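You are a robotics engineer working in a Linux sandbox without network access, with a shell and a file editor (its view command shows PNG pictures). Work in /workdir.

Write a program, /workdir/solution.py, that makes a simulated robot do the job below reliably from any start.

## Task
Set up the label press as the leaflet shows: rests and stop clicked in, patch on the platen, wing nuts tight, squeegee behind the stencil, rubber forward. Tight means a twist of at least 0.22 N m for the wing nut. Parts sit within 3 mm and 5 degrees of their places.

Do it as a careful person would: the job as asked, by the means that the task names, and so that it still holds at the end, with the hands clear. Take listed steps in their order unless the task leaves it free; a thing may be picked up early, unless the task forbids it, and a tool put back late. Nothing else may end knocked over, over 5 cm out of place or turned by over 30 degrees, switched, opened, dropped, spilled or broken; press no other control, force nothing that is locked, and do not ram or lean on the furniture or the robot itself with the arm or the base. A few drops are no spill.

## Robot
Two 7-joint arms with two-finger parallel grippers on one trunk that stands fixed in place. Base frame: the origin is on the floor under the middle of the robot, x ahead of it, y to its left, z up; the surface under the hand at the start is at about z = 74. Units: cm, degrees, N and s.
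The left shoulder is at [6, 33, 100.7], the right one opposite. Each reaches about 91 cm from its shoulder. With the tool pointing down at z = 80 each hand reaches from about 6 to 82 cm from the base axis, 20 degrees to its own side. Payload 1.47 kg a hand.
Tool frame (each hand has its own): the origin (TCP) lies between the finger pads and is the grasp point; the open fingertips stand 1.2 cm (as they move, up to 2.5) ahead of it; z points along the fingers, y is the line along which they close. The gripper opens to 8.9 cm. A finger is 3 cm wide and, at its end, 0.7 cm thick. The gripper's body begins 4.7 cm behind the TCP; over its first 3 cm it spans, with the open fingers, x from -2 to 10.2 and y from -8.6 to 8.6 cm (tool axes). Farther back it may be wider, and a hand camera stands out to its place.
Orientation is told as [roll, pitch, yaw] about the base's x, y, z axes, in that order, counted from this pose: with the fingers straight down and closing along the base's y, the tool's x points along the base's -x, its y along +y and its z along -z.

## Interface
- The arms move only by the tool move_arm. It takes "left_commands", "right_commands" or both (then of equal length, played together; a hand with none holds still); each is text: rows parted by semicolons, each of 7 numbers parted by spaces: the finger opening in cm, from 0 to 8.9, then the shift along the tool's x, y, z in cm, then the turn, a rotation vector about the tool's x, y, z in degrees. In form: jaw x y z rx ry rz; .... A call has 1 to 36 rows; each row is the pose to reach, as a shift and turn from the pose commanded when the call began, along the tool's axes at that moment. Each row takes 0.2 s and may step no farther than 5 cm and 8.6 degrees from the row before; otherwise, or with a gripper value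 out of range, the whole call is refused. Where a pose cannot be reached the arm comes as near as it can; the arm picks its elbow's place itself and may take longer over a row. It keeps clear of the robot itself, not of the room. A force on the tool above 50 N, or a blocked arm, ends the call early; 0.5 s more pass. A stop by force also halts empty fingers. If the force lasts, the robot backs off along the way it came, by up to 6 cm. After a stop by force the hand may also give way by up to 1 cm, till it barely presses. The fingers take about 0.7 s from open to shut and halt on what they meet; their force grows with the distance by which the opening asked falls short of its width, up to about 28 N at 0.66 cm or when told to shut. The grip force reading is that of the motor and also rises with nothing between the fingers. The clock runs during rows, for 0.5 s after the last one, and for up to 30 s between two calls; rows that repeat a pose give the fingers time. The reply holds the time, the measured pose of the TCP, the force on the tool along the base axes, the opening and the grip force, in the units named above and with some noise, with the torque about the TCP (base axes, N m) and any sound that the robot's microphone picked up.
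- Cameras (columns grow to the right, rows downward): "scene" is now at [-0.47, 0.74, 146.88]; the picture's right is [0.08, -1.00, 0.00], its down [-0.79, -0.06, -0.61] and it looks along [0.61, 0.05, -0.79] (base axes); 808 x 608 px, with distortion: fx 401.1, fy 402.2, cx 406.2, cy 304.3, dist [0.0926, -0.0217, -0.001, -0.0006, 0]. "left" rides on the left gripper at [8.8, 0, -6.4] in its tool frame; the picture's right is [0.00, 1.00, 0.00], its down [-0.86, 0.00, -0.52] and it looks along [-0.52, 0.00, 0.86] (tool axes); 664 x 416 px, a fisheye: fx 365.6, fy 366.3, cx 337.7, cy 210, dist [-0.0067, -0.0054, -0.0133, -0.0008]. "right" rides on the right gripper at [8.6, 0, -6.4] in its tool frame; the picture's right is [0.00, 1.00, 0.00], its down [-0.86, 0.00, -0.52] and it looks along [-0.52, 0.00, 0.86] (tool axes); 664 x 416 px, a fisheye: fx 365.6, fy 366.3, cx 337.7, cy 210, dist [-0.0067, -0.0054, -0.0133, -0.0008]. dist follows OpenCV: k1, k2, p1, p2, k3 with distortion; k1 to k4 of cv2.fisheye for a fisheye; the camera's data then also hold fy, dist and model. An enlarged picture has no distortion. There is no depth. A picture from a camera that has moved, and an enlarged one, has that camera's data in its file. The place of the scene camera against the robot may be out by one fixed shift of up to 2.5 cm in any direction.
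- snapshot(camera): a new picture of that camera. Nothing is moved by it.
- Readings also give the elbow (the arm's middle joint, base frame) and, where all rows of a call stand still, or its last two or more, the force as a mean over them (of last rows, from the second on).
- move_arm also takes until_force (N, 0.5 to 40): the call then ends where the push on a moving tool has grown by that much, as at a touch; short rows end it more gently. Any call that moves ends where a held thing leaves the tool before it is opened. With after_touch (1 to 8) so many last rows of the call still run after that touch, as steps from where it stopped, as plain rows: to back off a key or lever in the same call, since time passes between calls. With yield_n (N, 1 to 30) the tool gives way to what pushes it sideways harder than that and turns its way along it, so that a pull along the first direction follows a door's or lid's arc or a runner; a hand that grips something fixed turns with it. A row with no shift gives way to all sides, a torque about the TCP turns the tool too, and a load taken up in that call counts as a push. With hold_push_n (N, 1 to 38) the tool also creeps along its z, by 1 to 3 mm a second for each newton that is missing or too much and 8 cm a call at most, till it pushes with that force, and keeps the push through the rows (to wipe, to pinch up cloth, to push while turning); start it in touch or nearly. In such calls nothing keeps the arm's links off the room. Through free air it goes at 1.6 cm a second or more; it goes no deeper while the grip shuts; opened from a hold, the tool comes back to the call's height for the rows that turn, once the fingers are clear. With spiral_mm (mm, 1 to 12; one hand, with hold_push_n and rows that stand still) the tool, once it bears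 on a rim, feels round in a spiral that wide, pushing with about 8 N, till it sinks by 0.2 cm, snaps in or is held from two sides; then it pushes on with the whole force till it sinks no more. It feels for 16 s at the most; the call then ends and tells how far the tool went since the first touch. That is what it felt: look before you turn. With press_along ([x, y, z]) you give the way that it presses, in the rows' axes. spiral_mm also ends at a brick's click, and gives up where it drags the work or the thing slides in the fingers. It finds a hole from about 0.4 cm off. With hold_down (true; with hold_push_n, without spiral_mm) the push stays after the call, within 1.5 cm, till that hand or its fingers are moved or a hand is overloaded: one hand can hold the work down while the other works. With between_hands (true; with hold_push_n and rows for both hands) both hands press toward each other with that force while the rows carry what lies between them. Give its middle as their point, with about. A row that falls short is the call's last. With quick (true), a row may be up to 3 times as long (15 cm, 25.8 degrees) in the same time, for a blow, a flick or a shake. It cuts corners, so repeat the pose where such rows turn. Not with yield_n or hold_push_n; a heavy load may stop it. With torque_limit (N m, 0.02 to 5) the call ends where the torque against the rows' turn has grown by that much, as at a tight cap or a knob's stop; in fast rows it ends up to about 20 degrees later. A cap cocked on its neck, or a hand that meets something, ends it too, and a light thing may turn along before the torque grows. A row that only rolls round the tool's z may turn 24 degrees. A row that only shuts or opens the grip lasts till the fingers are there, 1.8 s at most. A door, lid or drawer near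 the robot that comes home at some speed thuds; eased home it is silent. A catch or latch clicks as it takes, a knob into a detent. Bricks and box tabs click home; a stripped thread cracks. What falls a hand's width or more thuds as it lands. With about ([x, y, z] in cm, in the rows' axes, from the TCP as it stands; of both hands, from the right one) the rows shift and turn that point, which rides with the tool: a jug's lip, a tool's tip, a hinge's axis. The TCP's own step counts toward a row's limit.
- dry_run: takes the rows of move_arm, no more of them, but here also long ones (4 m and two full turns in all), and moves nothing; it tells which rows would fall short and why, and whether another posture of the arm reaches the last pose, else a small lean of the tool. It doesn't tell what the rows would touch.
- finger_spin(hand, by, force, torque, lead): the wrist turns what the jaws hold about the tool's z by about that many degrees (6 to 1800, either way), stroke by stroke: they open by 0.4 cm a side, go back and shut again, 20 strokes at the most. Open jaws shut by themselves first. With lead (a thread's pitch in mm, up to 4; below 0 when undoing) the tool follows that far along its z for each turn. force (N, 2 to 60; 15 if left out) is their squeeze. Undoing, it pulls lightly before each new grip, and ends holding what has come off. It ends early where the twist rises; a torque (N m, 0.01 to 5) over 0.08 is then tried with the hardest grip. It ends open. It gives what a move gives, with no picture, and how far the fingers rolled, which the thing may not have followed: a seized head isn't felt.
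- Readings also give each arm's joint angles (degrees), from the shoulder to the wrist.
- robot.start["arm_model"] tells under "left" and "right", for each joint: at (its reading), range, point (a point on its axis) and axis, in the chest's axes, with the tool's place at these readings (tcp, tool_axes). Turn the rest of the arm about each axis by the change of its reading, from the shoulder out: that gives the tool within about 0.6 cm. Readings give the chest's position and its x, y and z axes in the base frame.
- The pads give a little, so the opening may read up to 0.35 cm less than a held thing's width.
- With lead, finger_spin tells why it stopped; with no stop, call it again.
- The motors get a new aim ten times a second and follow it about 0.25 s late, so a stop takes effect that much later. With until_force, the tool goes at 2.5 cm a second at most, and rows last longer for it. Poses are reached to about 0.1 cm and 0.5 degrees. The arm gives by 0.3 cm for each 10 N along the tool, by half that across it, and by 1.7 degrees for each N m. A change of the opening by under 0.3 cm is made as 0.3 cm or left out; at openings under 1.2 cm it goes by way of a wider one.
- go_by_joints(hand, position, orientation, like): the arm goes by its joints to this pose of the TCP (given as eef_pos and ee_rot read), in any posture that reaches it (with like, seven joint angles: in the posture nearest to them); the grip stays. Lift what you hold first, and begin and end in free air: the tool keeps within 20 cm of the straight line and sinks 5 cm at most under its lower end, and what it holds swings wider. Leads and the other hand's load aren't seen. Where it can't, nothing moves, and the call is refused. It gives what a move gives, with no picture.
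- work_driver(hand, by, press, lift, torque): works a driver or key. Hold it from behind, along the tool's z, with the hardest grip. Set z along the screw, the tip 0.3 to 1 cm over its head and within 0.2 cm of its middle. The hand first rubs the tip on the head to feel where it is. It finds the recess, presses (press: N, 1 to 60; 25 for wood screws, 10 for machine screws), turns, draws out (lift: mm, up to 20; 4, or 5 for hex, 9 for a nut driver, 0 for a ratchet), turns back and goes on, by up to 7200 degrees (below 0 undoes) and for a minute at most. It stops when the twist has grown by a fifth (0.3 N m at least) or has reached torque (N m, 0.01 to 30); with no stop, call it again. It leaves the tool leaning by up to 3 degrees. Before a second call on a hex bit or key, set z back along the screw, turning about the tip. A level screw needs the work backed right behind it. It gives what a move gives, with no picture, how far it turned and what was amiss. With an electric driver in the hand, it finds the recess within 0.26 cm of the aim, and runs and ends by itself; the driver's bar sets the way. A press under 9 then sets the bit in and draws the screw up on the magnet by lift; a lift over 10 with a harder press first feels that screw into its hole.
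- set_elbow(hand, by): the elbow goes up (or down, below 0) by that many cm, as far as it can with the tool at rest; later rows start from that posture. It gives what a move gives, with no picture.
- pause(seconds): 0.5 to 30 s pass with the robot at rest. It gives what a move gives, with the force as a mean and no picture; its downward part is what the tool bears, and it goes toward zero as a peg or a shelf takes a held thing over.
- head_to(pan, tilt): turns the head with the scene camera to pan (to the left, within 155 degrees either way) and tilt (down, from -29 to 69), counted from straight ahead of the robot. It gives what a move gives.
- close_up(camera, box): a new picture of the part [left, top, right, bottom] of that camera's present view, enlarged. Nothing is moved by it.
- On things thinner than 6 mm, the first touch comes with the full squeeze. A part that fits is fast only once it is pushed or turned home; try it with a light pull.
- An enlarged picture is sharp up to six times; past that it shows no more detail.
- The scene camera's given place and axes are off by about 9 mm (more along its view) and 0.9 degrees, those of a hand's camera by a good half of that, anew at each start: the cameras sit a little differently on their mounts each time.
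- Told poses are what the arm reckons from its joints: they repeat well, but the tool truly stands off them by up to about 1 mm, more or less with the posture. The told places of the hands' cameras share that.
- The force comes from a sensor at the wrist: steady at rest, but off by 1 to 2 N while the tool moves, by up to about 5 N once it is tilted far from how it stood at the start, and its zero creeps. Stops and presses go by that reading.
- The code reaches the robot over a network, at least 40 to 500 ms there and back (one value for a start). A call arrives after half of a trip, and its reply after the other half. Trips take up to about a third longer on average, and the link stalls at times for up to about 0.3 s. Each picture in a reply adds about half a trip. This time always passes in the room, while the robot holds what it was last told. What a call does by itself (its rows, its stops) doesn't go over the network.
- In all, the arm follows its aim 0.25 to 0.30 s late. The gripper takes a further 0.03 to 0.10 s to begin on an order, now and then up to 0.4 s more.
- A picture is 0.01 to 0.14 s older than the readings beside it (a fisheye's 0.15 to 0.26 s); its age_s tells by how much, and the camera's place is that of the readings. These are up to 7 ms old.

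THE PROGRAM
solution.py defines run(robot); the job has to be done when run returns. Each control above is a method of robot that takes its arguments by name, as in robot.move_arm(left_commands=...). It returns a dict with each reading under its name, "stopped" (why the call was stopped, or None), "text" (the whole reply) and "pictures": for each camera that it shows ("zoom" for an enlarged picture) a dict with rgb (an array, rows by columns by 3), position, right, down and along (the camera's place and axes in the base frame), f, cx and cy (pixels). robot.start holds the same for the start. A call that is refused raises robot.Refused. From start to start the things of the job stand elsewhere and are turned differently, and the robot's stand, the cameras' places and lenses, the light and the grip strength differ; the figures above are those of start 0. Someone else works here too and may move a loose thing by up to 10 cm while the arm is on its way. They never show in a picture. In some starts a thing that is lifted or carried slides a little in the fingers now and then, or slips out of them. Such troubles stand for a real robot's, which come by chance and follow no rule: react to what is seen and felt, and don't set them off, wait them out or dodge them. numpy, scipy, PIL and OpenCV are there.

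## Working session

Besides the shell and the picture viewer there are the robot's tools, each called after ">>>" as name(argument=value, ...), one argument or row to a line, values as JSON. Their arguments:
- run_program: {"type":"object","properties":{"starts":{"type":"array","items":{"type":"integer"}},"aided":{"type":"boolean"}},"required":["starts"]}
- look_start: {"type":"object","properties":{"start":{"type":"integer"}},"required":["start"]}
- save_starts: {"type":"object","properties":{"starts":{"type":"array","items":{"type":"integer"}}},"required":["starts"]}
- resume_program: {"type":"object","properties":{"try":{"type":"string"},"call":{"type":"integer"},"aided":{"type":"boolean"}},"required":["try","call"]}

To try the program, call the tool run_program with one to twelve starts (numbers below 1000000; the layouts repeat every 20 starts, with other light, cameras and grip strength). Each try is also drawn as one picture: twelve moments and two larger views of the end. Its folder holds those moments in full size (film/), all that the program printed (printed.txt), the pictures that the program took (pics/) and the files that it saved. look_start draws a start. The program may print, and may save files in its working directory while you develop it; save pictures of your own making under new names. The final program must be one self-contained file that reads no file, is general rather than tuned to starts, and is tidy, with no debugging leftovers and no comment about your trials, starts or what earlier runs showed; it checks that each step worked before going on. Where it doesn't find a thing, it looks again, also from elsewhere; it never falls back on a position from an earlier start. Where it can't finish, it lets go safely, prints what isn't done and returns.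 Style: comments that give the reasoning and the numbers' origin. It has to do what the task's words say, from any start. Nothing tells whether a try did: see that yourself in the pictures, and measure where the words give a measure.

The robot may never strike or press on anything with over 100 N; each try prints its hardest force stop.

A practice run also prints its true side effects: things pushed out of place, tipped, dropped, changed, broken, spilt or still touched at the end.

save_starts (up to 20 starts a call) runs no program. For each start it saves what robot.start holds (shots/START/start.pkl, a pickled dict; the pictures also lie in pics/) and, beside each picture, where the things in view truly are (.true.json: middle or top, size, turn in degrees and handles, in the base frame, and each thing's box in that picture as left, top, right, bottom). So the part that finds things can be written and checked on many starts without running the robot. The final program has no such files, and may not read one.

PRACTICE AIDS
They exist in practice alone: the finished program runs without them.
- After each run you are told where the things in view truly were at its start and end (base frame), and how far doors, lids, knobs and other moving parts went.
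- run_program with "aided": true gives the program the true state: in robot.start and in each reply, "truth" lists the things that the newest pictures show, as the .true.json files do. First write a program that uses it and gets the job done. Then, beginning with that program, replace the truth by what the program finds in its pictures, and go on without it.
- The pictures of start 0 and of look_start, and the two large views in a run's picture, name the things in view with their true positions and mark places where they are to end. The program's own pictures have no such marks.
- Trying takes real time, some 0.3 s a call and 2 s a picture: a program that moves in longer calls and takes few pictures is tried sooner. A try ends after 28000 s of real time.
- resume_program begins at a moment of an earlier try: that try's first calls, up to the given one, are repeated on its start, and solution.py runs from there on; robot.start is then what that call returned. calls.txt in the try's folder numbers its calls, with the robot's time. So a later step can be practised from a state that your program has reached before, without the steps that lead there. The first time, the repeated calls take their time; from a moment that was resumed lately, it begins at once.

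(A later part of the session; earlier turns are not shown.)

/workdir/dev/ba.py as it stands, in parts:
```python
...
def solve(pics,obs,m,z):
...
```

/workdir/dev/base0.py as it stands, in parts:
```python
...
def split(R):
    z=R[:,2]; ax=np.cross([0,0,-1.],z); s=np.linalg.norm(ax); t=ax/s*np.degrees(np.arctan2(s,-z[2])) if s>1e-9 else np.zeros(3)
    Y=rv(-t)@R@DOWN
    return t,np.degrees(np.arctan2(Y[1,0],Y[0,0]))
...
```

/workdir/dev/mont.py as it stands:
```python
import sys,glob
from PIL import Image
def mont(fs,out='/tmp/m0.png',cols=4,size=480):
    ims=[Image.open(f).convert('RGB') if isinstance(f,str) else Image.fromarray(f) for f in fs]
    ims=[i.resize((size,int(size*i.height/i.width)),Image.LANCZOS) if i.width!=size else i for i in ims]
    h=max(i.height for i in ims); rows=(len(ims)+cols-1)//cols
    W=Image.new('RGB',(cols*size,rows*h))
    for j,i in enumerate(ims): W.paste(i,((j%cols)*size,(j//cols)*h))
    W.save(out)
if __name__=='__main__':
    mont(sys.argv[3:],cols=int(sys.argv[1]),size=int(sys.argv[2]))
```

>>> run_program(
  starts=[0,65,17,13,16,6,9,10],
  aided=true,
)

```text
start 0: the program ran to its end; ended at 174 s after 109 calls; force stops 0; side effects: none; picture: runs/007_start0/film.png
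truly, at the start (base frame, cm): white platen middle [53.9, 43.0, 75.1], turned -72.0 degrees; black patch middle [52.9, -27.0, 75.8], turned -96.0 degrees; orange spacer middle [56.9, -35.4, 74.4], turned -55.0 degrees; orange spacer middle [61.9, -26.4, 74.4], turned 126.0 degrees; violet label screen middle [74.9, 44.9, 74.9], turned 59.0 degrees; clamp bar middle [43.1, 30.1, 74.5], turned 66.0 degrees; label squeegee middle [43.2, -19.9, 74.8], turned 70.0 degrees; red screen rest middle [71.1, -16.7, 76.6], turned -107.0 degrees; red screen rest middle [69.6, -21.5, 76.6], turned -107.0 degrees; yellow side stop middle [68.2, -26.3, 77.4], turned -107.0 degrees; wing nut middle [58.5, -8.3, 75.1], turned -117.0 degrees; wing nut middle [52.3, -9.1, 75.1], turned -124.0 degrees; blue hinge plate middle [69.1, 10.0, 79.3], turned to 70.0 degrees (shut 0.0, open 70.0); patch rest middle [52.9, -27.0, 74.8], turned -96.0 degrees; stop holder middle [69.6, -21.5, 75.0], turned -107.0 degrees
truly, at the end (base frame, cm): white platen middle [53.9, 43.0, 75.1], turned -72.0 degrees; black patch middle [52.9, -27.0, 75.8], turned -96.0 degrees; orange spacer middle [56.9, -35.4, 74.4], turned -55.0 degrees; orange spacer middle [61.9, -26.4, 74.4], turned 126.0 degrees; violet label screen middle [74.9, 44.9, 74.9], turned 59.0 degrees; clamp bar middle [43.1, 30.1, 74.5], turned 66.0 degrees; label squeegee middle [43.2, -19.9, 74.8], turned 70.0 degrees; red screen rest middle [71.1, -16.7, 76.6], turned -107.0 degrees; red screen rest middle [69.6, -21.5, 76.6], turned -107.0 degrees; yellow side stop middle [68.2, -26.3, 77.4], turned -107.0 degrees; wing nut middle [58.5, -8.3, 75.1], turned -117.0 degrees; wing nut middle [52.3, -9.1, 75.1], turned -124.0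 degrees
truly, parts that move: blue hinge plate turns from 0 (shut) to 70 (open) degrees: 70 at the start, 70 to 70 on the way, 70 at the end

start 65: the program ran to its end; ended at 144 s after 109 calls; force stops 0; side effects: none; picture: runs/007_start65/film.png
truly, at the start (base frame, cm): white platen middle [39.3, 34.3, 75.1], turned -76.0 degrees; black patch middle [34.8, -35.2, 75.8], turned -108.0 degrees; orange spacer middle [56.4, -9.3, 74.4], turned 157.0 degrees; orange spacer middle [25.4, 6.8, 74.4], turned -101.0 degrees; violet label screen middle [57.6, 30.1, 74.9], turned -79.0 degrees; clamp bar middle [29.9, 31.3, 74.5], turned 88.0 degrees; label squeegee middle [35.4, -19.3, 74.8], turned 91.0 degrees; red screen rest middle [53.2, -21.0, 76.6], turned -84.0 degrees; red screen rest middle [53.7, -25.9, 76.6], turned -84.0 degrees; yellow side stop middle [54.2, -30.9, 77.4], turned -84.0 degrees; wing nut middle [48.7, -14.6, 74.9], turned -161.0 degrees; wing nut middle [45.4, -22.8, 75.1], turned -54.0 degrees; blue hinge plate middle [54.1, 5.0, 79.3], turned to 70.0 degrees (shut 0.0, open 70.0); stop holder middle [53.7, -25.9, 75.0], turned -84.0 degrees; press leaflet middle [72.2, -8.0, 87.3], turned -82.0 degrees; patch rest middle [34.8, -35.2, 74.8], turned -108.0 degrees
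truly, at the end (base frame, cm): white platen middle [39.3, 34.3, 75.1], turned -76.0 degrees; black patch middle [34.8, -35.2, 75.8], turned -108.0 degrees; orange spacer middle [56.4, -9.3, 74.4], turned 157.0 degrees; orange spacer middle [25.4, 6.8, 74.4], turned -101.0 degrees; violet label screen middle [57.6, 30.1, 74.9], turned -79.0 degrees; clamp bar middle [29.9, 31.3, 74.5], turned 88.0 degrees; label squeegee middle [35.4, -19.3, 74.8], turned 91.0 degrees; red screen rest middle [53.2, -21.0, 76.6], turned -84.0 degrees; red screen rest middle [53.7, -25.9, 76.6], turned -84.0 degrees; yellow side stop middle [54.2, -30.9, 77.4], turned -84.0 degrees; wing nut middle [48.7, -14.6, 74.9], turned -161.0 degrees; wing nut middle [45.4, -22.8, 75.1], turned -54.0 degrees; patch rest middle [34.8, -35.2, 74.8], turned -108.0 degrees
truly, parts that move: blue hinge plate turns from 0 (shut) to 70 (open) degrees: 70 at the start, 70 to 70 on the way, 70 at the end

start 17: the program ran to its end; ended at 158 s after 107 calls; force stops 0; side effects: none; picture: runs/007_start17/film.png
truly, at the start (base frame, cm): white platen middle [44.6, 27.4, 75.1], turned -68.0 degrees; black patch middle [48.2, -36.9, 75.8], turned -75.0 degrees; orange spacer middle [51.9, -27.2, 74.4], turned -143.0 degrees; orange spacer middle [35.5, -10.1, 74.4], turned 20.0 degrees; violet label screen middle [70.3, 29.8, 74.9], turned -70.0 degrees; clamp bar middle [36.2, 7.8, 74.5], turned -84.0 degrees; label squeegee middle [37.3, -23.5, 74.8], turned 107.0 degrees; red screen rest middle [60.3, -19.8, 74.9], turned 10.0 degrees; red screen rest middle [62.7, -31.7, 76.6], turned -105.0 degrees; yellow side stop middle [61.4, -36.5, 77.4], turned -105.0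 degrees; wing nut middle [48.9, -19.7, 75.1], turned -95.0 degrees; wing nut middle [54.1, -21.4, 74.9], turned -80.0 degrees; patch rest middle [48.2, -36.9, 74.8], turned -75.0 degrees; blue hinge plate middle [64.1, 0.0, 79.3], turned to 70.0 degrees (shut 0.0, open 70.0); stop holder middle [62.7, -31.7, 75.0], turned -105.0 degrees
truly, at the end (base frame, cm): white platen middle [44.6, 27.4, 75.1], turned -68.0 degrees; black patch middle [48.2, -36.9, 75.8], turned -75.0 degrees; orange spacer middle [51.9, -27.2, 74.4], turned -143.0 degrees; orange spacer middle [35.5, -10.1, 74.4], turned 20.0 degrees; violet label screen middle [70.3, 29.8, 74.9], turned -70.0 degrees; clamp bar middle [36.2, 7.8, 74.5], turned -84.0 degrees; label squeegee middle [37.3, -23.5, 74.8], turned 107.0 degrees; red screen rest middle [60.3, -19.8, 74.9], turned 10.0 degrees; red screen rest middle [62.7, -31.7, 76.6], turned -105.0 degrees; yellow side stop middle [61.4, -36.5, 77.4], turned -105.0 degrees; wing nut middle [48.9, -19.7, 75.1], turned -95.0 degrees; wing nut middle [54.1, -21.4, 74.9], turned -80.0 degrees; patch rest middle [48.2, -36.9, 74.8], turned -75.0 degrees
truly, parts that move: blue hinge plate turns from 0 (shut) to 70 (open) degrees: 70 at the start, 70 to 70 on the way, 70 at the end

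start 13: the program ran to its end; ended at 143 s after 109 calls; force stops 0; side effects: none; picture: runs/007_start13/film.png
truly, at the start (base frame, cm): white platen middle [33.0, 37.5, 75.1], turned -87.0 degrees; black patch middle [42.8, -32.0, 75.8], turned -92.0 degrees; orange spacer middle [34.2, -29.3, 74.4], turned 10.0 degrees; orange spacer middle [57.7, -11.7, 74.4], turned -127.0 degrees; violet label screen middle [49.9, 44.3, 74.9], turned 88.0 degrees; clamp bar middle [25.9, 28.6, 74.5], turned -92.0 degrees; label squeegee middle [31.2, -15.2, 74.8], turned -176.0 degrees; red screen rest middle [55.5, -21.1, 76.6], turned -101.0 degrees; red screen rest middle [54.5, -26.0, 76.6], turned -101.0 degrees; yellow side stop middle [53.5, -30.9, 77.4], turned -101.0 degrees; wing nut middle [43.0, -15.0, 74.9], turned 35.0 degrees; wing nut middle [30.6, -23.6, 74.9], turned -128.0 degrees; blue hinge plate middle [54.1, 5.0, 79.3], turned to 70.0 degrees (shut 0.0, open 70.0); patch rest middle [42.8, -32.0, 74.8], turned -92.0 degrees; stop holder middle [54.5, -26.0, 75.0], turned -101.0 degrees; press leaflet middle [74.4, 4.0, 87.3], turned -96.0 degrees
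truly, at the end (base frame, cm): white platen middle [33.0, 37.5, 75.1], turned -87.0 degrees; black patch middle [42.8, -32.0, 75.8], turned -92.0 degrees; orange spacer middle [34.2, -29.3, 74.4], turned 10.0 degrees; orange spacer middle [57.7, -11.7, 74.4], turned -127.0 degrees; violet label screen middle [49.9, 44.3, 74.9], turned 88.0 degrees; clamp bar middle [25.9, 28.6, 74.5], turned -92.0 degrees; label squeegee middle [31.2, -15.2, 74.8], turned -176.0 degrees; red screen rest middle [55.5, -21.1, 76.6], turned -101.0 degrees; red screen rest middle [54.5, -26.0, 76.6], turned -101.0 degrees; yellow side stop middle [53.5, -30.9, 77.4], turned -101.0 degrees; wing nut middle [43.0, -15.0, 74.9], turned 35.0 degrees; wing nut middle [30.6, -23.6, 74.9], turned -128.0 degrees; patch rest middle [42.8, -32.0, 74.8], turned -92.0 degrees
truly, parts that move: blue hinge plate turns from 0 (shut) to 70 (open) degrees: 70 at the start, 70 to 70 on the way, 70 at the end

start 16: the program ran to its end; ended at 144 s after 109 calls; force stops 0; side effects: none; picture: runs/007_start16/film.png
truly, at the start (base frame, cm): white platen middle [35.4, 37.9, 75.1], turned -93.0 degrees; black patch middle [44.1, -29.7, 75.8], turned -116.0 degrees; orange spacer middle [30.1, -29.9, 74.4], turned -174.0 degrees; orange spacer middle [66.3, -16.6, 74.4], turned -94.0 degrees; violet label screen middle [57.3, 50.0, 74.9], turned -16.0 degrees; clamp bar middle [37.0, 26.7, 74.5], turned -6.0 degrees; label squeegee middle [31.1, -9.0, 74.8], turned 85.0 degrees; red screen rest middle [56.7, -10.1, 76.6], turned -89.0 degrees; red screen rest middle [56.8, -15.1, 76.6], turned -89.0 degrees; yellow side stop middle [57.0, -20.1, 77.4], turned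 -89.0 degrees; wing nut middle [45.0, -10.1, 75.1], turned -66.0 degrees; wing nut middle [47.7, -18.6, 74.9], turned -160.0 degrees; blue hinge plate middle [59.1, 10.0, 79.3], turned to 70.0 degrees (shut 0.0, open 70.0); patch rest middle [44.1, -29.7, 74.8], turned -116.0 degrees; stop holder middle [56.8, -15.1, 75.0], turned -89.0 degrees; press leaflet middle [74.0, 8.4, 87.3], turned -87.0 degrees
truly, at the end (base frame, cm): white platen middle [35.4, 37.9, 75.1], turned -93.0 degrees; black patch middle [44.1, -29.7, 75.8], turned -116.0 degrees; orange spacer middle [30.1, -29.9, 74.4], turned -174.0 degrees; orange spacer middle [66.3, -16.6, 74.4], turned -94.0 degrees; violet label screen middle [57.3, 50.0, 74.9], turned -16.0 degrees; clamp bar middle [37.0, 26.7, 74.5], turned -6.0 degrees; label squeegee middle [31.1, -9.0, 74.8], turned 85.0 degrees; red screen rest middle [56.7, -10.1, 76.6], turned -89.0 degrees; red screen rest middle [56.8, -15.1, 76.6], turned -89.0 degrees; yellow side stop middle [57.0, -20.1, 77.4], turned -89.0 degrees; wing nut middle [45.0, -10.1, 75.1], turned -66.0 degrees; wing nut middle [47.7, -18.6, 74.9], turned -160.0 degrees; patch rest middle [44.1, -29.7, 74.8], turned -116.0 degrees
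truly, parts that move: blue hinge plate turns from 0 (shut) to 70 (open) degrees: 70 at the start, 70 to 70 on the way, 70 at the end

start 6: the program ran to its end; ended at 150 s after 109 calls; force stops 0; side effects: none; picture: runs/007_start6/film.png
truly, at the start (base frame, cm): white platen middle [42.6, 31.3, 75.1], turned -58.0 degrees; black patch middle [53.0, -35.7, 75.8], turned -95.0 degrees; orange spacer middle [31.0, -3.2, 74.4], turned 116.0 degrees; orange spacer middle [31.1, 4.0, 74.4], turned -39.0 degrees; violet label screen middle [65.8, 37.4, 74.9], turned -49.0 degrees; clamp bar middle [30.0, 16.4, 74.5], turned 77.0 degrees; label squeegee middle [36.6, -27.8, 74.8], turned 75.0 degrees; red screen rest middle [59.0, -13.9, 76.6], turned -86.0 degrees; red screen rest middle [59.3, -18.9, 76.6], turned -86.0 degrees; yellow side stop middle [59.7, -23.9, 77.4], turned -86.0 degrees; wing nut middle [50.2, -17.0, 75.1], turned -96.0 degrees; wing nut middle [51.4, -25.6, 74.9], turned -150.0 degrees; stop holder middle [59.3, -18.9, 75.0], turned -86.0 degrees; patch rest middle [53.0, -35.7, 74.8], turned -95.0 degrees; blue hinge plate middle [59.1, 5.0, 79.3], turned to 70.0 degrees (shut 0.0, open 70.0); press leaflet middle [73.6, -0.5, 87.3], turned -91.0 degrees
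truly, at the end (base frame, cm): white platen middle [42.6, 31.3, 75.1], turned -58.0 degrees; black patch middle [53.0, -35.7, 75.8], turned -95.0 degrees; orange spacer middle [31.0, -3.2, 74.4], turned 116.0 degrees; orange spacer middle [31.1, 4.0, 74.4], turned -39.0 degrees; violet label screen middle [65.8, 37.4, 74.9], turned -49.0 degrees; clamp bar middle [30.0, 16.4, 74.5], turned 77.0 degrees; label squeegee middle [36.6, -27.8, 74.8], turned 75.0 degrees; red screen rest middle [59.0, -13.9, 76.6], turned -86.0 degrees; red screen rest middle [59.3, -18.9, 76.6], turned -86.0 degrees; yellow side stop middle [59.7, -23.9, 77.4], turned -86.0 degrees; wing nut middle [50.2, -17.0, 75.1], turned -96.0 degrees; wing nut middle [51.4, -25.6, 74.9], turned -150.0 degrees; patch rest middle [53.0, -35.7, 74.8], turned -95.0 degrees
truly, parts that move: blue hinge plate turns from 0 (shut) to 70 (open) degrees: 70 at the start, 70 to 70 on the way, 70 at the end

start 9: the program ran to its end; ended at 188 s after 108 calls; force stops 0; side effects: none; picture: runs/007_start9/film.png
truly, at the start (base frame, cm): white platen middle [38.9, 30.2, 75.1], turned -91.0 degrees; black patch middle [42.2, -28.1, 75.8], turned -90.0 degrees; orange spacer middle [74.6, -22.0, 74.4], turned 90.0 degrees; orange spacer middle [43.9, -42.5, 74.4], turned 74.0 degrees; violet label screen middle [57.2, 34.1, 74.9], turned 101.0 degrees; clamp bar middle [31.1, 32.1, 74.5], turned -90.0 degrees; label squeegee middle [36.2, -16.4, 74.8], turned 108.0 degrees; red screen rest middle [67.4, -8.2, 76.6], turned -124.0 degrees; red screen rest middle [64.6, -12.3, 76.6], turned -124.0 degrees; yellow side stop middle [61.8, -16.5, 77.4], turned -124.0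 degrees; wing nut middle [53.5, -17.0, 74.9], turned -135.0 degrees; wing nut middle [53.4, -26.5, 75.1], turned -63.0 degrees; patch rest middle [42.2, -28.1, 74.8], turned -90.0 degrees; blue hinge plate middle [59.1, 5.0, 79.3], turned to 70.0 degrees (shut 0.0, open 70.0); stop holder middle [64.6, -12.3, 75.0], turned -124.0 degrees
truly, at the end (base frame, cm): white platen middle [38.9, 30.2, 75.1], turned -91.0 degrees; black patch middle [42.2, -28.1, 75.8], turned -90.0 degrees; orange spacer middle [74.6, -22.0, 74.4], turned 90.0 degrees; orange spacer middle [43.9, -42.5, 74.4], turned 74.0 degrees; violet label screen middle [57.2, 34.1, 74.9], turned 101.0 degrees; clamp bar middle [31.1, 32.1, 74.5], turned -90.0 degrees; label squeegee middle [36.2, -16.4, 74.8], turned 108.0 degrees; red screen rest middle [67.4, -8.2, 76.6], turned -124.0 degrees; red screen rest middle [64.6, -12.3, 76.6], turned -124.0 degrees; yellow side stop middle [61.8, -16.5, 77.4], turned -124.0 degrees; wing nut middle [53.5, -17.0, 74.9], turned -135.0 degrees; wing nut middle [53.4, -26.5, 75.1], turned -63.0 degrees; patch rest middle [42.2, -28.1, 74.8], turned -90.0 degrees
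truly, parts that move: blue hinge plate turns from 0 (shut) to 70 (open) degrees: 70 at the start, 70 to 70 on the way, 70 at the end

start 10: the program ran to its end; ended at 162 s after 108 calls; force stops 0; side effects: none; picture: runs/007_start10/film.png
truly, at the start (base frame, cm): white platen middle [35.2, 39.4, 75.1], turned -102.0 degrees; black patch middle [36.2, -25.9, 75.8], turned -88.0 degrees; orange spacer middle [24.3, 1.9, 74.4], turned 81.0 degrees; orange spacer middle [59.1, -2.7, 74.4], turned -160.0 degrees; violet label screen middle [55.3, 47.3, 74.9], turned -153.0 degrees; clamp bar middle [26.8, 31.4, 74.5], turned 89.0 degrees; label squeegee middle [29.2, -13.4, 74.8], turned 34.0 degrees; red screen rest middle [49.6, -9.2, 76.6], turned -53.0 degrees; red screen rest middle [52.6, -13.2, 76.6], turned -53.0 degrees; yellow side stop middle [55.6, -17.2, 77.4], turned -53.0 degrees; wing nut middle [40.0, -5.9, 74.9], turned -64.0 degrees; wing nut middle [49.4, -2.2, 74.9], turned 98.0 degrees; stop holder middle [52.6, -13.2, 75.0], turned -53.0 degrees; patch rest middle [36.2, -25.9, 74.8], turned -88.0 degrees; blue hinge plate middle [54.1, 15.0, 79.3], turned to 70.0 degrees (shut 0.0, open 70.0); press leaflet middle [72.8, 7.8, 87.3], turned -87.0 degrees
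truly, at the end (base frame, cm): white platen middle [35.2, 39.4, 75.1], turned -102.0 degrees; black patch middle [36.2, -25.9, 75.8], turned -88.0 degrees; orange spacer middle [24.3, 1.9, 74.4], turned 81.0 degrees; orange spacer middle [59.1, -2.7, 74.4], turned -160.0 degrees; violet label screen middle [55.3, 47.3, 74.9], turned -153.0 degrees; clamp bar middle [26.8, 31.4, 74.5], turned 89.0 degrees; label squeegee middle [29.2, -13.4, 74.8], turned 34.0 degrees; red screen rest middle [49.6, -9.2, 76.6], turned -53.0 degrees; red screen rest middle [52.6, -13.2, 76.6], turned -53.0 degrees; yellow side stop middle [55.6, -17.2, 77.4], turned -53.0 degrees; wing nut middle [40.0, -5.9, 74.9], turned -64.0 degrees; wing nut middle [49.4, -2.2, 74.9], turned 98.0 degrees; patch rest middle [36.2, -25.9, 74.8], turned -88.0 degrees; stop holder middle [52.6, -13.2, 75.0], turned -53.0 degrees
truly, parts that move: blue hinge plate turns from 0 (shut) to 70 (open) degrees: 70 at the start, 70 to 70 on the way, 70 at the end
```

```bash
cd /workdir/runs; ls; grep -E "corr|step|later|^90" 007_start0/log.txt | cut -c1-120
```

```text
002_start2
003_start2
005_start2
006_start2
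006_start23
007_start0
007_start10
007_start13
007_start16
007_start17
007_start6
007_start65
007_start9
90 right t 25.7 cmd [56.07  6.26 92.2 ] meas [50.07  7.99 90.56] [  5.7  19.6 -43.7] F [ 0.4 -0.1  0. ] gap 8.88 0.0 q [
later right t 28.1 cmd [56.07  6.26 92.2 ] meas [50.04  7.98 90.53] [  5.8  19.5 -43.5] F [ 0.3 -0.3  0. ] gap 8.88 0.1 
corr right t 104.9 cmd [ 40. -20.  95.] meas [ 35.66 -19.42  91.46] [  3.3  -7.2 -26. ] F [ 0.2  0.  -0.2] gap 8.88 0.1 
corr right t 106.2 cmd [ 44.34 -20.58  98.54] meas [ 39.5  -19.6   95.62] [ -0.1   0.4 -29.9] F [0.  0.4 0.1] gap 8.88 0
corr right t 107.2 cmd [ 44.84 -20.98  97.92] meas [ 40.11 -19.97  95.06] [  0.2  -0.1 -29.9] F [-0.2  0.1  0. ] gap 8.8
corr right t 108.3 cmd [ 44.73 -21.01  97.86] meas [ 40.   -20.04  94.95] [ -0.2  -0.5 -30.4] F [0.2 0.  0. ] gap 8.88 0
corr right t 109.4 cmd [ 44.73 -20.97  97.91] meas [ 40.   -19.96  94.95] [ -0.1   0.2 -29.9] F [-0.1  0.3 -0.1] gap 8.8
step right t 111.7 cmd [ 44.76 -20.98  97.99] meas [ 40.02 -19.94  95.06] [ -0.1   0.2 -29.9] F [ 0.2  0.2 -0.1] gap 8.8
step right t 112.7 cmd [ 44.79 -20.95  98.02] meas [ 40.03 -19.95  95.07] [ -0.1   0.2 -29.9] F [0.  0.2 0. ] gap 8.88 0
step right t 113.8 cmd [ 44.82 -20.92  98.05] meas [ 40.1  -19.96  95.15] [ -0.1   0.2 -29.9] F [-0.1  0.4  0. ] gap 8.8
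step right t 114.9 cmd [ 44.85 -20.89  98.08] meas [ 40.1  -19.84  95.16] [ -0.1   0.2 -29.9] F [-0.1  0.2 -0.1] gap 8.8
step right t 115.9 cmd [ 44.88 -20.86  98.11] meas [ 40.11 -19.85  95.16] [ -0.1   0.2 -29.9] F [0.1 0.2 0.2] gap 8.88 0
step right t 117.0 cmd [ 44.91 -20.83  98.14] meas [ 40.11 -19.86  95.26] [ -0.1   0.2 -29.9] F [0.1 0.3 0. ] gap 8.88 0
step right t 118.0 cmd [ 44.94 -20.8   98.17] meas [ 40.19 -19.77  95.26] [ -0.1   0.2 -29.9] F [ 0.   0.  -0.3] gap 8.8
step right t 119.1 cmd [ 44.97 -20.77  98.2 ] meas [ 40.19 -19.76  95.25] [ -0.1   0.2 -29.9] F [ 0.   0.3 -0.2] gap 8.8
90 left t 133.2 cmd [55.64 10.03 92.2 ] meas [50.34  6.58 90.54] [-6.4 20.4 55.2] F [ 0.4 -0.2  0.2] gap 8.88 0.1 q [  3
later left t 135.5 cmd [55.64 10.03 92.2 ] meas [50.32  6.58 90.52] [-6.5 20.4 55.1] F [0.1 0.2 0.2] gap 8.88 0.0 q [  3
```

```bash
cd /workdir
cd runs; grep -E "corr|step|later|^90" 007_start6/log.txt | cut -c1-100; python3 - <<'E'
import re,glob
import numpy as np
for f in sorted(glob.glob('007_*/log.txt')):
    for l in open(f):
        m=re.search(r'cmd \[(.*?)\] meas \[(.*?)\]',l)
        a,b=[np.array(x.split(),float) for x in m.groups()]
        if np.linalg.norm(a-b)>.4: print(f,l.strip()[:200]); break
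E
cd ../dev; python3 - <<'E'
import pickle
from mont import mont
ims=[]
for s in (6,9,16):
    L=pickle.load(open(f'../runs/007_start{s}/log.pkl','rb'))
    ims+=[l['pic']['rgb'] for l in L if l['tag']=='survey']
mont(ims,cols=4,size=480)
E
```

```text
90 right t 22.4 cmd [46.15  1.33 92.2 ] meas [40.96  1.63 88.93] [  5.7  18.5 -40.3] F [-0.4  0.5  1
later right t 24.3 cmd [46.15  1.33 92.2 ] meas [40.93  1.63 88.94] [  5.7  18.5 -40.2] F [-0.6  0.7
corr right t 81.5 cmd [ 40. -20.  95.] meas [ 36.12 -20.13  91.13] [  3.5  -7.7 -25.6] F [-0.1  0.1 
corr right t 82.6 cmd [ 43.88 -19.87  98.87] meas [ 39.41 -19.54  95.54] [  0.1  -0.2 -29.8] F [0.6 
corr right t 83.6 cmd [ 44.47 -20.33  98.33] meas [ 40.1  -20.1   95.09] [ -0.2   0.2 -30.3] F [0.3 
corr right t 84.5 cmd [ 44.37 -20.23  98.24] meas [ 40.04 -19.99  95.  ] [  0.1  -0.3 -29.8] F [0.3 
corr right t 85.3 cmd [ 44.33 -20.24  98.24] meas [ 40.01 -19.99  94.98] [ -0.1   0.1 -29.8] F [ 0.2
step right t 87.0 cmd [ 44.35 -20.22  98.29] meas [ 40.   -19.97  95.09] [ -0.1   0.1 -30.3] F [0.1 
step right t 87.9 cmd [ 44.38 -20.19  98.32] meas [ 39.99 -19.98  95.07] [ -0.2   0.1 -30.3] F [0.1 
step right t 88.7 cmd [ 44.41 -20.16  98.35] meas [ 39.98 -19.87  95.07] [ -0.2   0.1 -30.3] F [-0.2
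step right t 89.6 cmd [ 44.44 -20.13  98.38] meas [ 39.98 -19.87  95.07] [ -0.2   0.1 -30.3] F [-0.2
step right t 90.5 cmd [ 44.47 -20.1   98.41] meas [ 40.09 -19.84  95.18] [ -0.2   0.1 -30.3] F [0.2 
step right t 91.3 cmd [ 44.5  -20.07  98.44] meas [ 40.06 -19.78  95.17] [ -0.2   0.1 -30.3] F [ 0.2
step right t 92.2 cmd [ 44.53 -20.04  98.47] meas [ 40.05 -19.78  95.17] [ -0.2   0.1 -30.3] F [0.1 
step right t 93.0 cmd [ 44.56 -20.01  98.5 ] meas [ 40.09 -19.76  95.29] [ -0.1   0.1 -30.3] F [-0.1
90 left t 105.8 cmd [46.   4.8 92.2] meas [40.47  1.83 89.14] [-5.5 19.3 44.6] F [ 0.4  0.1 -0.4] ga
later left t 107.6 cmd [46.   4.8 92.2] meas [40.44  1.83 89.15] [-5.6 19.3 44.5] F [ 0.5  0.1 -0.5]
007_start0/log.txt survey right t 3.5 cmd [ 65.79 -29.37 107.06] meas [ 60.18 -26.79 107.03] [  1.9  23.6 -14.8] F [0.1 0.  0.3] gap 8.88 0.1 q [   9.3   53.4  -38.9   21.    40.4  132.1 -165.1] stop None
007_start10/log.txt survey right t 3.3 cmd [ 65.79 -29.37 107.06] meas [ 60.13 -25.76 106.97] [  2.   22.9 -14.3] F [ 0.3 -0.2  0.2] gap 8.89 0.2 q [  16.4   49.6  -45.8   31.3   41.1  128.4 -168.7] stop None
007_start13/log.txt survey right t 3.1 cmd [ 65.79 -29.37 107.06] meas [ 60.09 -27.02 107.04] [  2.3  23.6 -14.6] F [0.1 0.2 0. ] gap 8.87 0.0 q [ 166.3  -52.9 -122.2   29.9  -29.4  127.2 -144.8] stop None
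007_start16/log.txt survey right t 3.2 cmd [ 65.79 -29.37 107.06] meas [ 60.2  -26.69 106.98] [  2.   23.6 -14.5] F [0.1 0.1 0.6] gap 8.88 0.1 q [   9.1   51.4  -31.    23.9   33.2  130.  -164.6] stop None
007_start17/log.txt survey right t 2.6 cmd [ 65.79 -29.37 107.06] meas [ 59.59 -29.08 107.63] [  1.7  24.6 -15.5] F [-0.1  0.3 -0.2] gap 8.88 0.0 q [ 171.4  -51.8 -143.4   23.5  -16.   130.1 -151.4] stop None
007_start6/log.txt survey right t 3.1 cmd [ 65.79 -29.37 107.06] meas [ 60.51 -27.24 107.02] [  2.1  22.9 -14.3] F [0.3 0.7 1. ] gap 8.88 0.0 q [ 171.4  -55.6 -124.1   21.1  -32.4  130.4 -147.6] stop None
007_start65/log.txt survey right t 3.0 cmd [ 65.79 -29.37 107.06] meas [ 60.12 -25.73 107.01] [  2.1  23.1 -14.3] F [0.2 0.2 0.2] gap 8.87 0.0 q [  15.5   50.2  -45.2   29.7   41.6  129.1 -168. ] stop None
007_start9/log.txt survey right t 3.7 cmd [ 65.79 -29.37 107.06] meas [ 59.91 -28.78 107.01] [  2.   24.7 -15.4] F [0.2 0.2 0. ] gap 8.89 0.1 q [ 169.9  -53.1 -135.4   24.   -21.6  129.7 -149.4] stop None
```

View /tmp/m0.png

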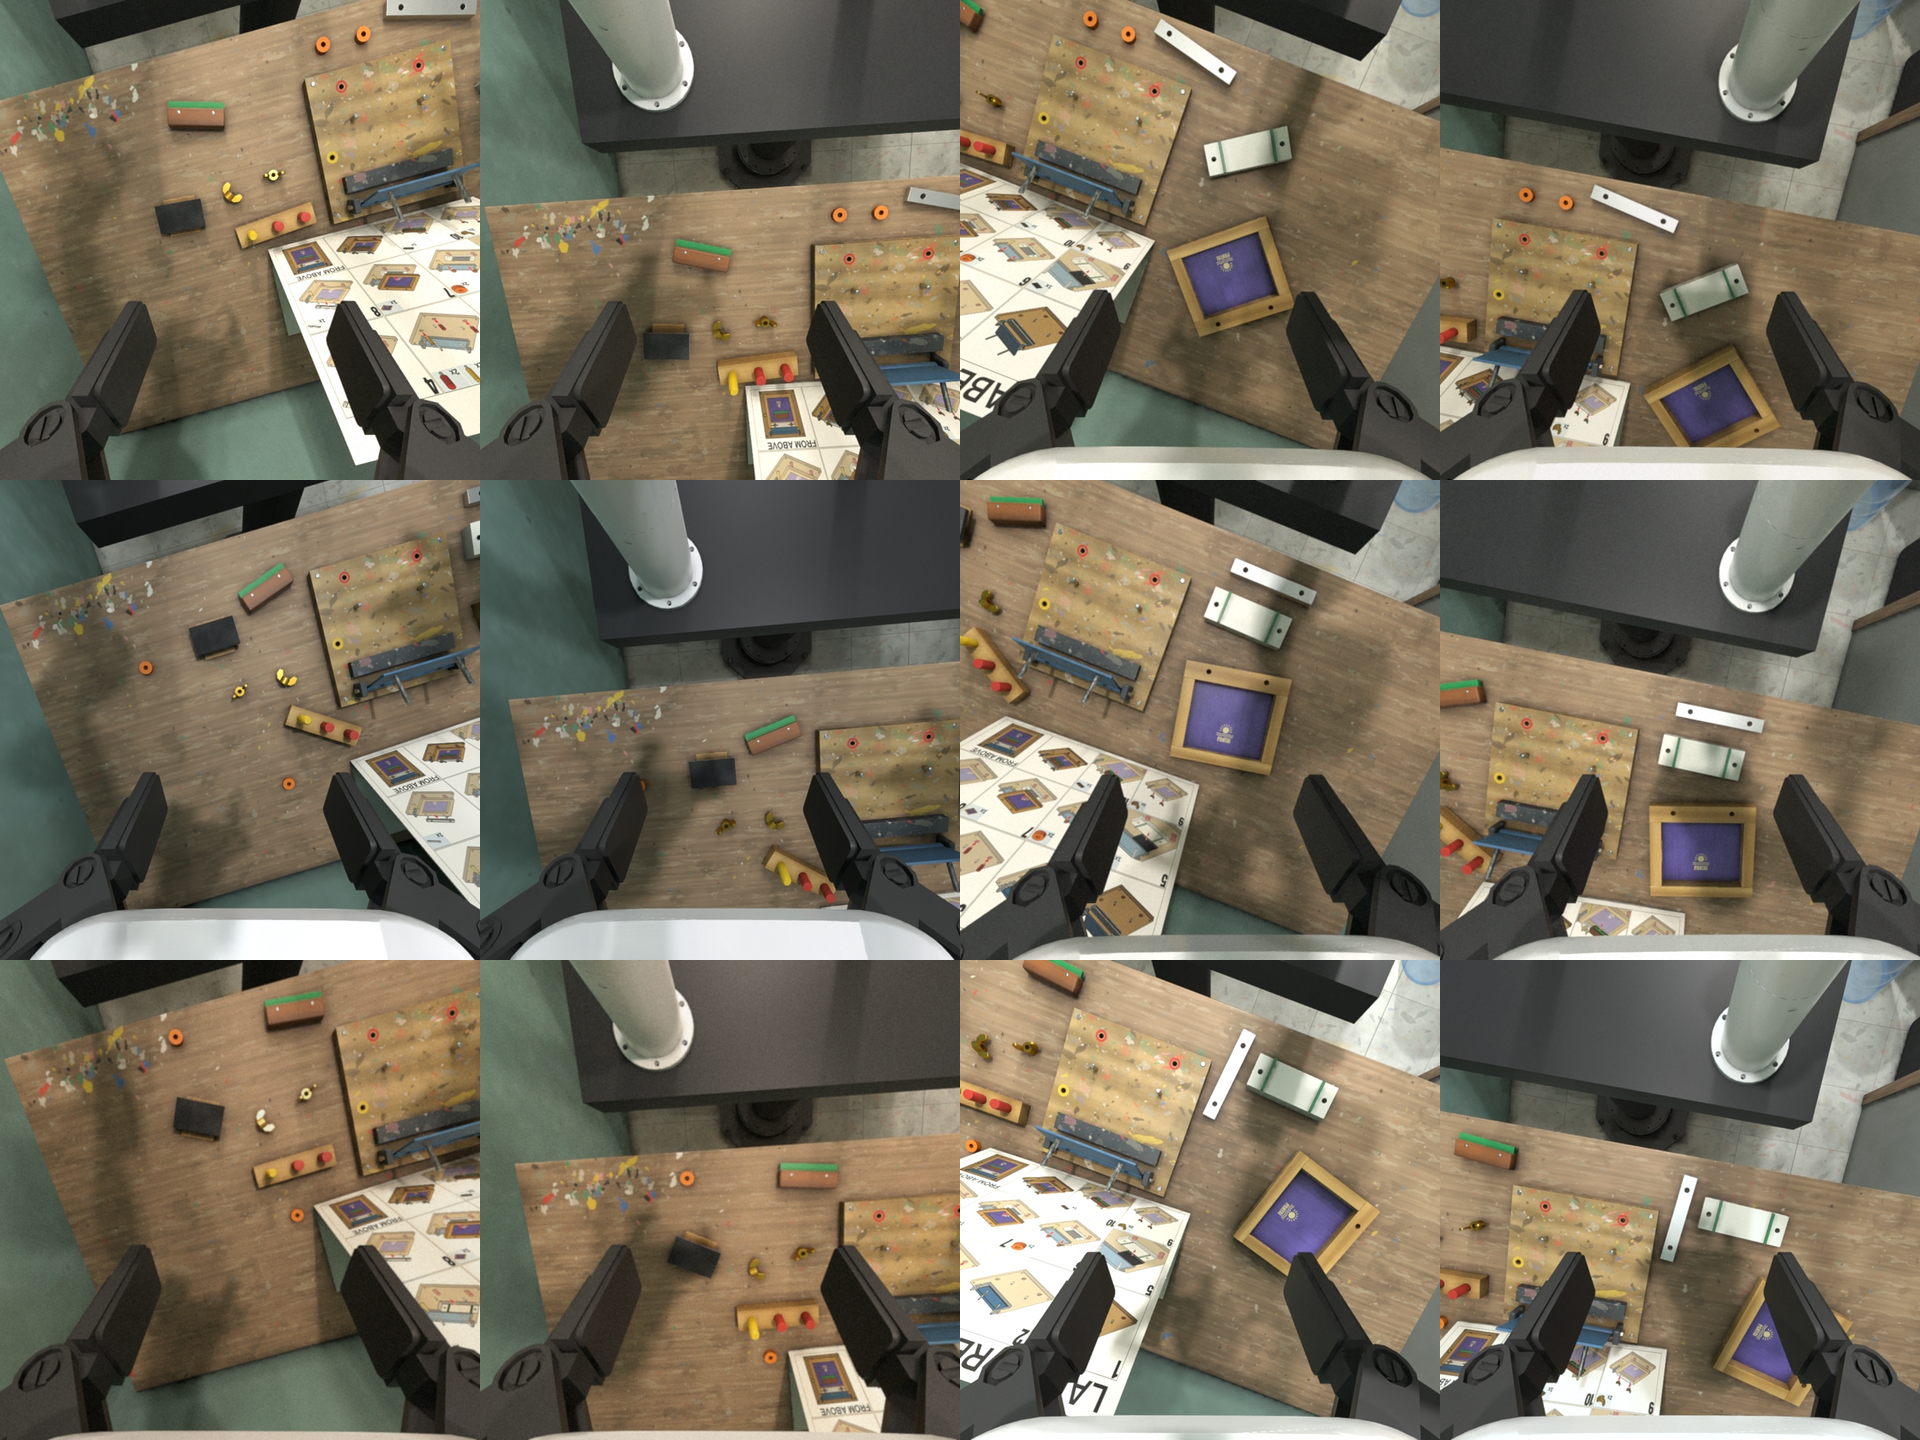

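```bash
mkdir -p /workdir/src && cd /workdir && cat > dev/core1.py <<'E'
import cv2, pickle, sys
import numpy as np
from scipy.optimize import least_squares
from scipy.spatial import ConvexHull
from scipy.spatial.transform import Rotation
np.set_printoptions(precision=2,suppress=True,linewidth=200)
def shift(x=0.0, y=0.0, z=0.0):
    T = np.eye(4); T[:3, 3] = x, y, z
    return T
def turn(x=0.0, y=0.0, z=0.0):
    T = np.eye(4); T[:3, :3] = cv2.Rodrigues(np.radians([x, y, z]))[0]
    return T
def turn_of(T): return Rotation.from_matrix(T[:3, :3]).as_rotvec(degrees=True)
def carry(T, P): return np.asarray(P, float) @ T[:3, :3].T + T[:3, 3]
inv=np.linalg.inv; norm=np.linalg.norm
DOWN=np.diag([-1.,1,-1,1])
EYE=np.array([8.6,0,-6.4]); GAZE=np.array([-.518,0,.855])
def wrap(a): return (a+180)%360-180
class Arm:
    def __init__(s,robot,side):
        s.robot,s.side=robot,side; s.sign=1 if side=='right' else -1
        s.m=robot.start['arm_model'][side]; s.chest=np.array(robot.start['chest position'])
        s.shoulder=s.chest+s.m['point'][0]; s.lim=np.array(s.m['range'])+[6,-6]
        s.jaw=8.9; s.note(robot.start)
    def note(s,r):
        s.r=r; s.pose=shift(*r[s.side+'_eef_pos']); s.pose[:3,:3]=Rotation.from_euler('xyz',r[s.side+'_ee_rot'],degrees=True).as_matrix()@DOWN[:3,:3]
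        s.q=np.array(r[s.side+'_joint angles']); s.gap=r[s.side+'_finger_gap']; s.force=np.array(r[s.side+'_contact_force'])
        return r
    def chain(s,q):
        T=shift(*s.chest); P=[];A=[]
        for a,p,d in zip(s.m['axis'],s.m['point'],q-s.m['at']):
            P.append(carry(T,p)); A.append(T[:3,:3]@a)
            S=turn(*np.multiply(a,d)); S[:3,3]=p-S[:3,:3]@p; T=T@S
        E=shift(*s.m['tcp']); E[:3,:3]=np.transpose(s.m['tool_axes'])
        return T@E,np.array(P),np.array(A)
    def azimuth(s,p): return np.degrees(np.arctan2(p[1]-s.shoulder[1],p[0]-s.shoulder[0]))
    def twist(s,T):
        M=T[:3,:3]@DOWN[:3,:3]; yaw=np.degrees(np.arctan2(M[1,0]-M[0,1],M[0,0]+M[1,1]))
        return wrap(s.sign*(s.azimuth(T[:3,3])-yaw)-180)
    def ik(s,T,seed=None):
        q=np.array([s.sign*s.azimuth(T[:3,3]),5,0,105,0,75,s.twist(T)]) if seed is None else np.array(seed)
        for _ in range(60):
            q=np.clip(q,*s.lim.T); now,P,A=s.chain(q)
            e=np.r_[T[:3,3]-now[:3,3],20*np.radians(turn_of(T@inv(now)))]
            if norm(e)<.02: return q
            J=np.vstack([np.cross(A,now[:3,3]-P).T,20*A.T])
            for _ in range(2):
                d=np.degrees(J.T@np.linalg.solve(J@J.T+np.eye(6),e))
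                J[:,(q<=s.lim[:,0])&(d<0)|(q>=s.lim[:,1])&(d>0)]=0
            q=q+d*min(1,20/max(abs(d)))
        return None
    def jump(s,T):
        q=s.ik(T)
        if q is None: print('no ik',T[:3,3]); return False
        rpy=Rotation.from_matrix((T@DOWN)[:3,:3]).as_euler('xyz',degrees=True); t=s.r['time_s']; q0=s.q
        try: s.note(s.robot.go_by_joints(hand=s.side,position=T[:3,3].tolist(),orientation=rpy.tolist(),like=q.tolist()))
        except s.robot.Refused as e: print('refused',e); return False
        print('jump',s.side,'dq',abs(s.q-q0).round(),'dt',round(s.r['time_s']-t,1),'like',q.round(),'got',s.q.round(),'err',s.pose[:3,3]-T[:3,3])
        return True
    def play(s,poses,jaw=None,**kw):
        s.jaw=s.jaw if jaw is None else jaw
        for i in range(0,len(poses),20):
            B=inv(s.pose)
            rows='; '.join(' '.join('%.3f'%v for v in (s.jaw,*(B@T)[:3,3],*turn_of(B@T))) for T in poses[i:i+20])
            r=s.note(s.robot.move_arm(**{s.side+'_commands':rows},**kw))
            if r['stopped']: break
        return r
    def line(s,T,jaw=None,step=4,ang=7.5,hold=0,**kw):
        w=turn_of(inv(s.pose)@T); d=T[:3,3]-s.pose[:3,3]
        n=int(max(norm(d)/step,norm(w)/ang))+1
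        return s.play([shift(*d*k/n)@s.pose@turn(*w*k/n) for k in range(1,n+1)]+[T]*hold,jaw,**kw)
    def travel(s,T,z=95):
        if s.pose[2,3]<z-1: s.line(shift(z=z-s.pose[2,3])@s.pose)
        up=max(0,z-T[2,3])
        if not s.jump(shift(z=up)@T): return False
        if up>0: s.line(T,hold=1)
        else: s.note(s.robot.pause(seconds=.5))
        return True
    def view_pose(s,P,dist,tw,pitch):
        T=shift(*P)@turn(z=s.azimuth(P)-s.sign*tw)@turn(y=pitch)@DOWN
        return T@shift(*-(EYE+dist*GAZE))
    def show(s,tag=''):
        print(tag,s.side,'t',s.r['time_s'],s.pose[:3,3],s.r[s.side+'_ee_rot'],'F',s.force,'M',s.r[s.side+'_wrist_torque'],'gap',s.gap,s.r[s.side+'_grasp_force'],'q',s.q.round(),'stop',s.r['stopped'],flush=True)
LOG=[]
def shoot(A,tag,half,uv=(337.7,210)):
    u,v=uv; r=A.robot.close_up(camera=A.side,box=[int(max(0,u-half)),int(max(0,v-half)),int(min(664,u+half)),int(min(416,v+half))])
    LOG.append(dict(side=A.side,tag=tag,pic=r['pictures']['zoom'],pose=A.pose.copy(),q=A.q.copy(),gap=A.gap)); return r
def dump(name='log.pkl'): pickle.dump(LOG,open(name,'wb'))
E
cat > dev/e2.py <<'E'
def run(robot):
    sys.stdout=open('log.txt','w')
    L=Arm(robot,'left'); R=Arm(robot,'right')
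    R.travel(shift(28,-42,100)@turn(z=-45)@DOWN)
    robot.head_to(pan=0,tilt=50)
    pic=robot.snapshot(camera='scene')['pictures']['scene']
    P=pic['position']+50*pic['along']
    for roll in (0,90):
        T=shift(*P); z=pic['right']; x=-pic['along']; T[:3,:3]=np.c_[x,np.cross(z,x),z]; T=T@turn(z=roll)@shift(z=7)
        L.jump(T); L.show()
        for jaw in (8.9,3.0):
            L.line(L.pose,jaw,hold=4); L.show()
            r=robot.close_up(camera='scene',box=[406-120,304-90,406+120,304+90])
            LOG.append(dict(pic=r['pictures']['zoom'],pose=L.pose.copy(),gap=L.gap))
    L.travel(shift(35,25,95)@turn(z=30)@DOWN)
    L.travel(shift(45,60,80)@turn(z=60)@DOWN@shift(y=0),z=90) if 0 else None
    R.travel(shift(36,-42,80)@turn(z=-45)@DOWN,z=90)
    for jaw in (8.9,7,5.6,4.2,2.4,1,0):
        R.line(shift(36,-42,77.3)@turn(z=-45)@DOWN,jaw,hold=4)
        R.line(shift(z=-3)@R.pose,step=.2,until_force=3); R.show('touch %.1f'%jaw); print(R.r['text'].split('\n')[:2] if jaw==7 else '')
    dump()
E
cat dev/core1.py dev/e2.py > solution.py
```

```text
(no output)
```

>>> run_program(
  starts=[2],
)

```text
start 2: the program ran to its end; ended at 60 s after 32 calls; force stops 0; side effects: none; picture: runs/008_start2/film.png
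truly, at the start (base frame, cm): white platen middle [32.8, 36.1, 75.1], turned -97.0 degrees; black patch middle [47.2, -31.2, 75.8], turned -69.0 degrees; orange spacer middle [25.3, 20.9, 74.4], turned -82.0 degrees; orange spacer middle [28.6, -22.2, 74.4], turned 22.0 degrees; violet label screen middle [49.9, 42.0, 74.9], turned 177.0 degrees; clamp bar middle [23.7, 46.4, 74.5], turned -92.0 degrees; label squeegee middle [33.2, -11.3, 74.8], turned -81.0 degrees; red screen rest middle [60.2, -9.8, 76.6], turned -97.0 degrees; red screen rest middle [59.6, -14.8, 76.6], turned -97.0 degrees; yellow side stop middle [59.0, -19.8, 77.4], turned -97.0 degrees; wing nut middle [45.3, -7.3, 75.1], turned -90.0 degrees; wing nut middle [51.0, -10.3, 74.9], turned -49.0 degrees; blue hinge plate middle [54.1, 10.0, 79.3], turned to 70.0 degrees (shut 0.0, open 70.0); patch rest middle [47.2, -31.2, 74.8], turned -69.0 degrees; stop holder middle [59.6, -14.8, 75.0], turned -97.0 degrees; press leaflet middle [76.3, 16.7, 87.3], turned -87.0 degrees
truly, at the end (base frame, cm): white platen middle [32.8, 36.1, 75.1], turned -97.0 degrees; black patch middle [47.2, -31.2, 75.8], turned -69.0 degrees; orange spacer middle [25.3, 20.9, 74.4], turned -82.0 degrees; orange spacer middle [28.6, -22.2, 74.4], turned 22.0 degrees; violet label screen middle [49.9, 42.0, 74.9], turned 177.0 degrees; clamp bar middle [23.7, 46.4, 74.5], turned -92.0 degrees; label squeegee middle [33.2, -11.3, 74.8], turned -81.0 degrees; red screen rest middle [60.2, -9.8, 76.6], turned -97.0 degrees; red screen rest middle [59.6, -14.8, 76.6], turned -97.0 degrees; yellow side stop middle [59.0, -19.8, 77.4], turned -97.0 degrees; wing nut middle [45.3, -7.3, 75.1], turned -90.0 degrees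; wing nut middle [51.0, -10.3, 74.9], turned -49.0 degrees; patch rest middle [47.2, -31.2, 74.8], turned -69.0 degrees; blue hinge plate middle [54.1, 10.0, 79.3], turned to 70.0 degrees (shut 0.0, open 70.0); stop holder middle [59.6, -14.8, 75.0], turned -97.0 degrees; press leaflet middle [76.3, 16.7, 87.3], turned -87.0 degrees
truly, parts that move: blue hinge plate turns from 0 (shut) to 70 (open) degrees: 70 at the start, 70 to 70 on the way, 70 at the end
```

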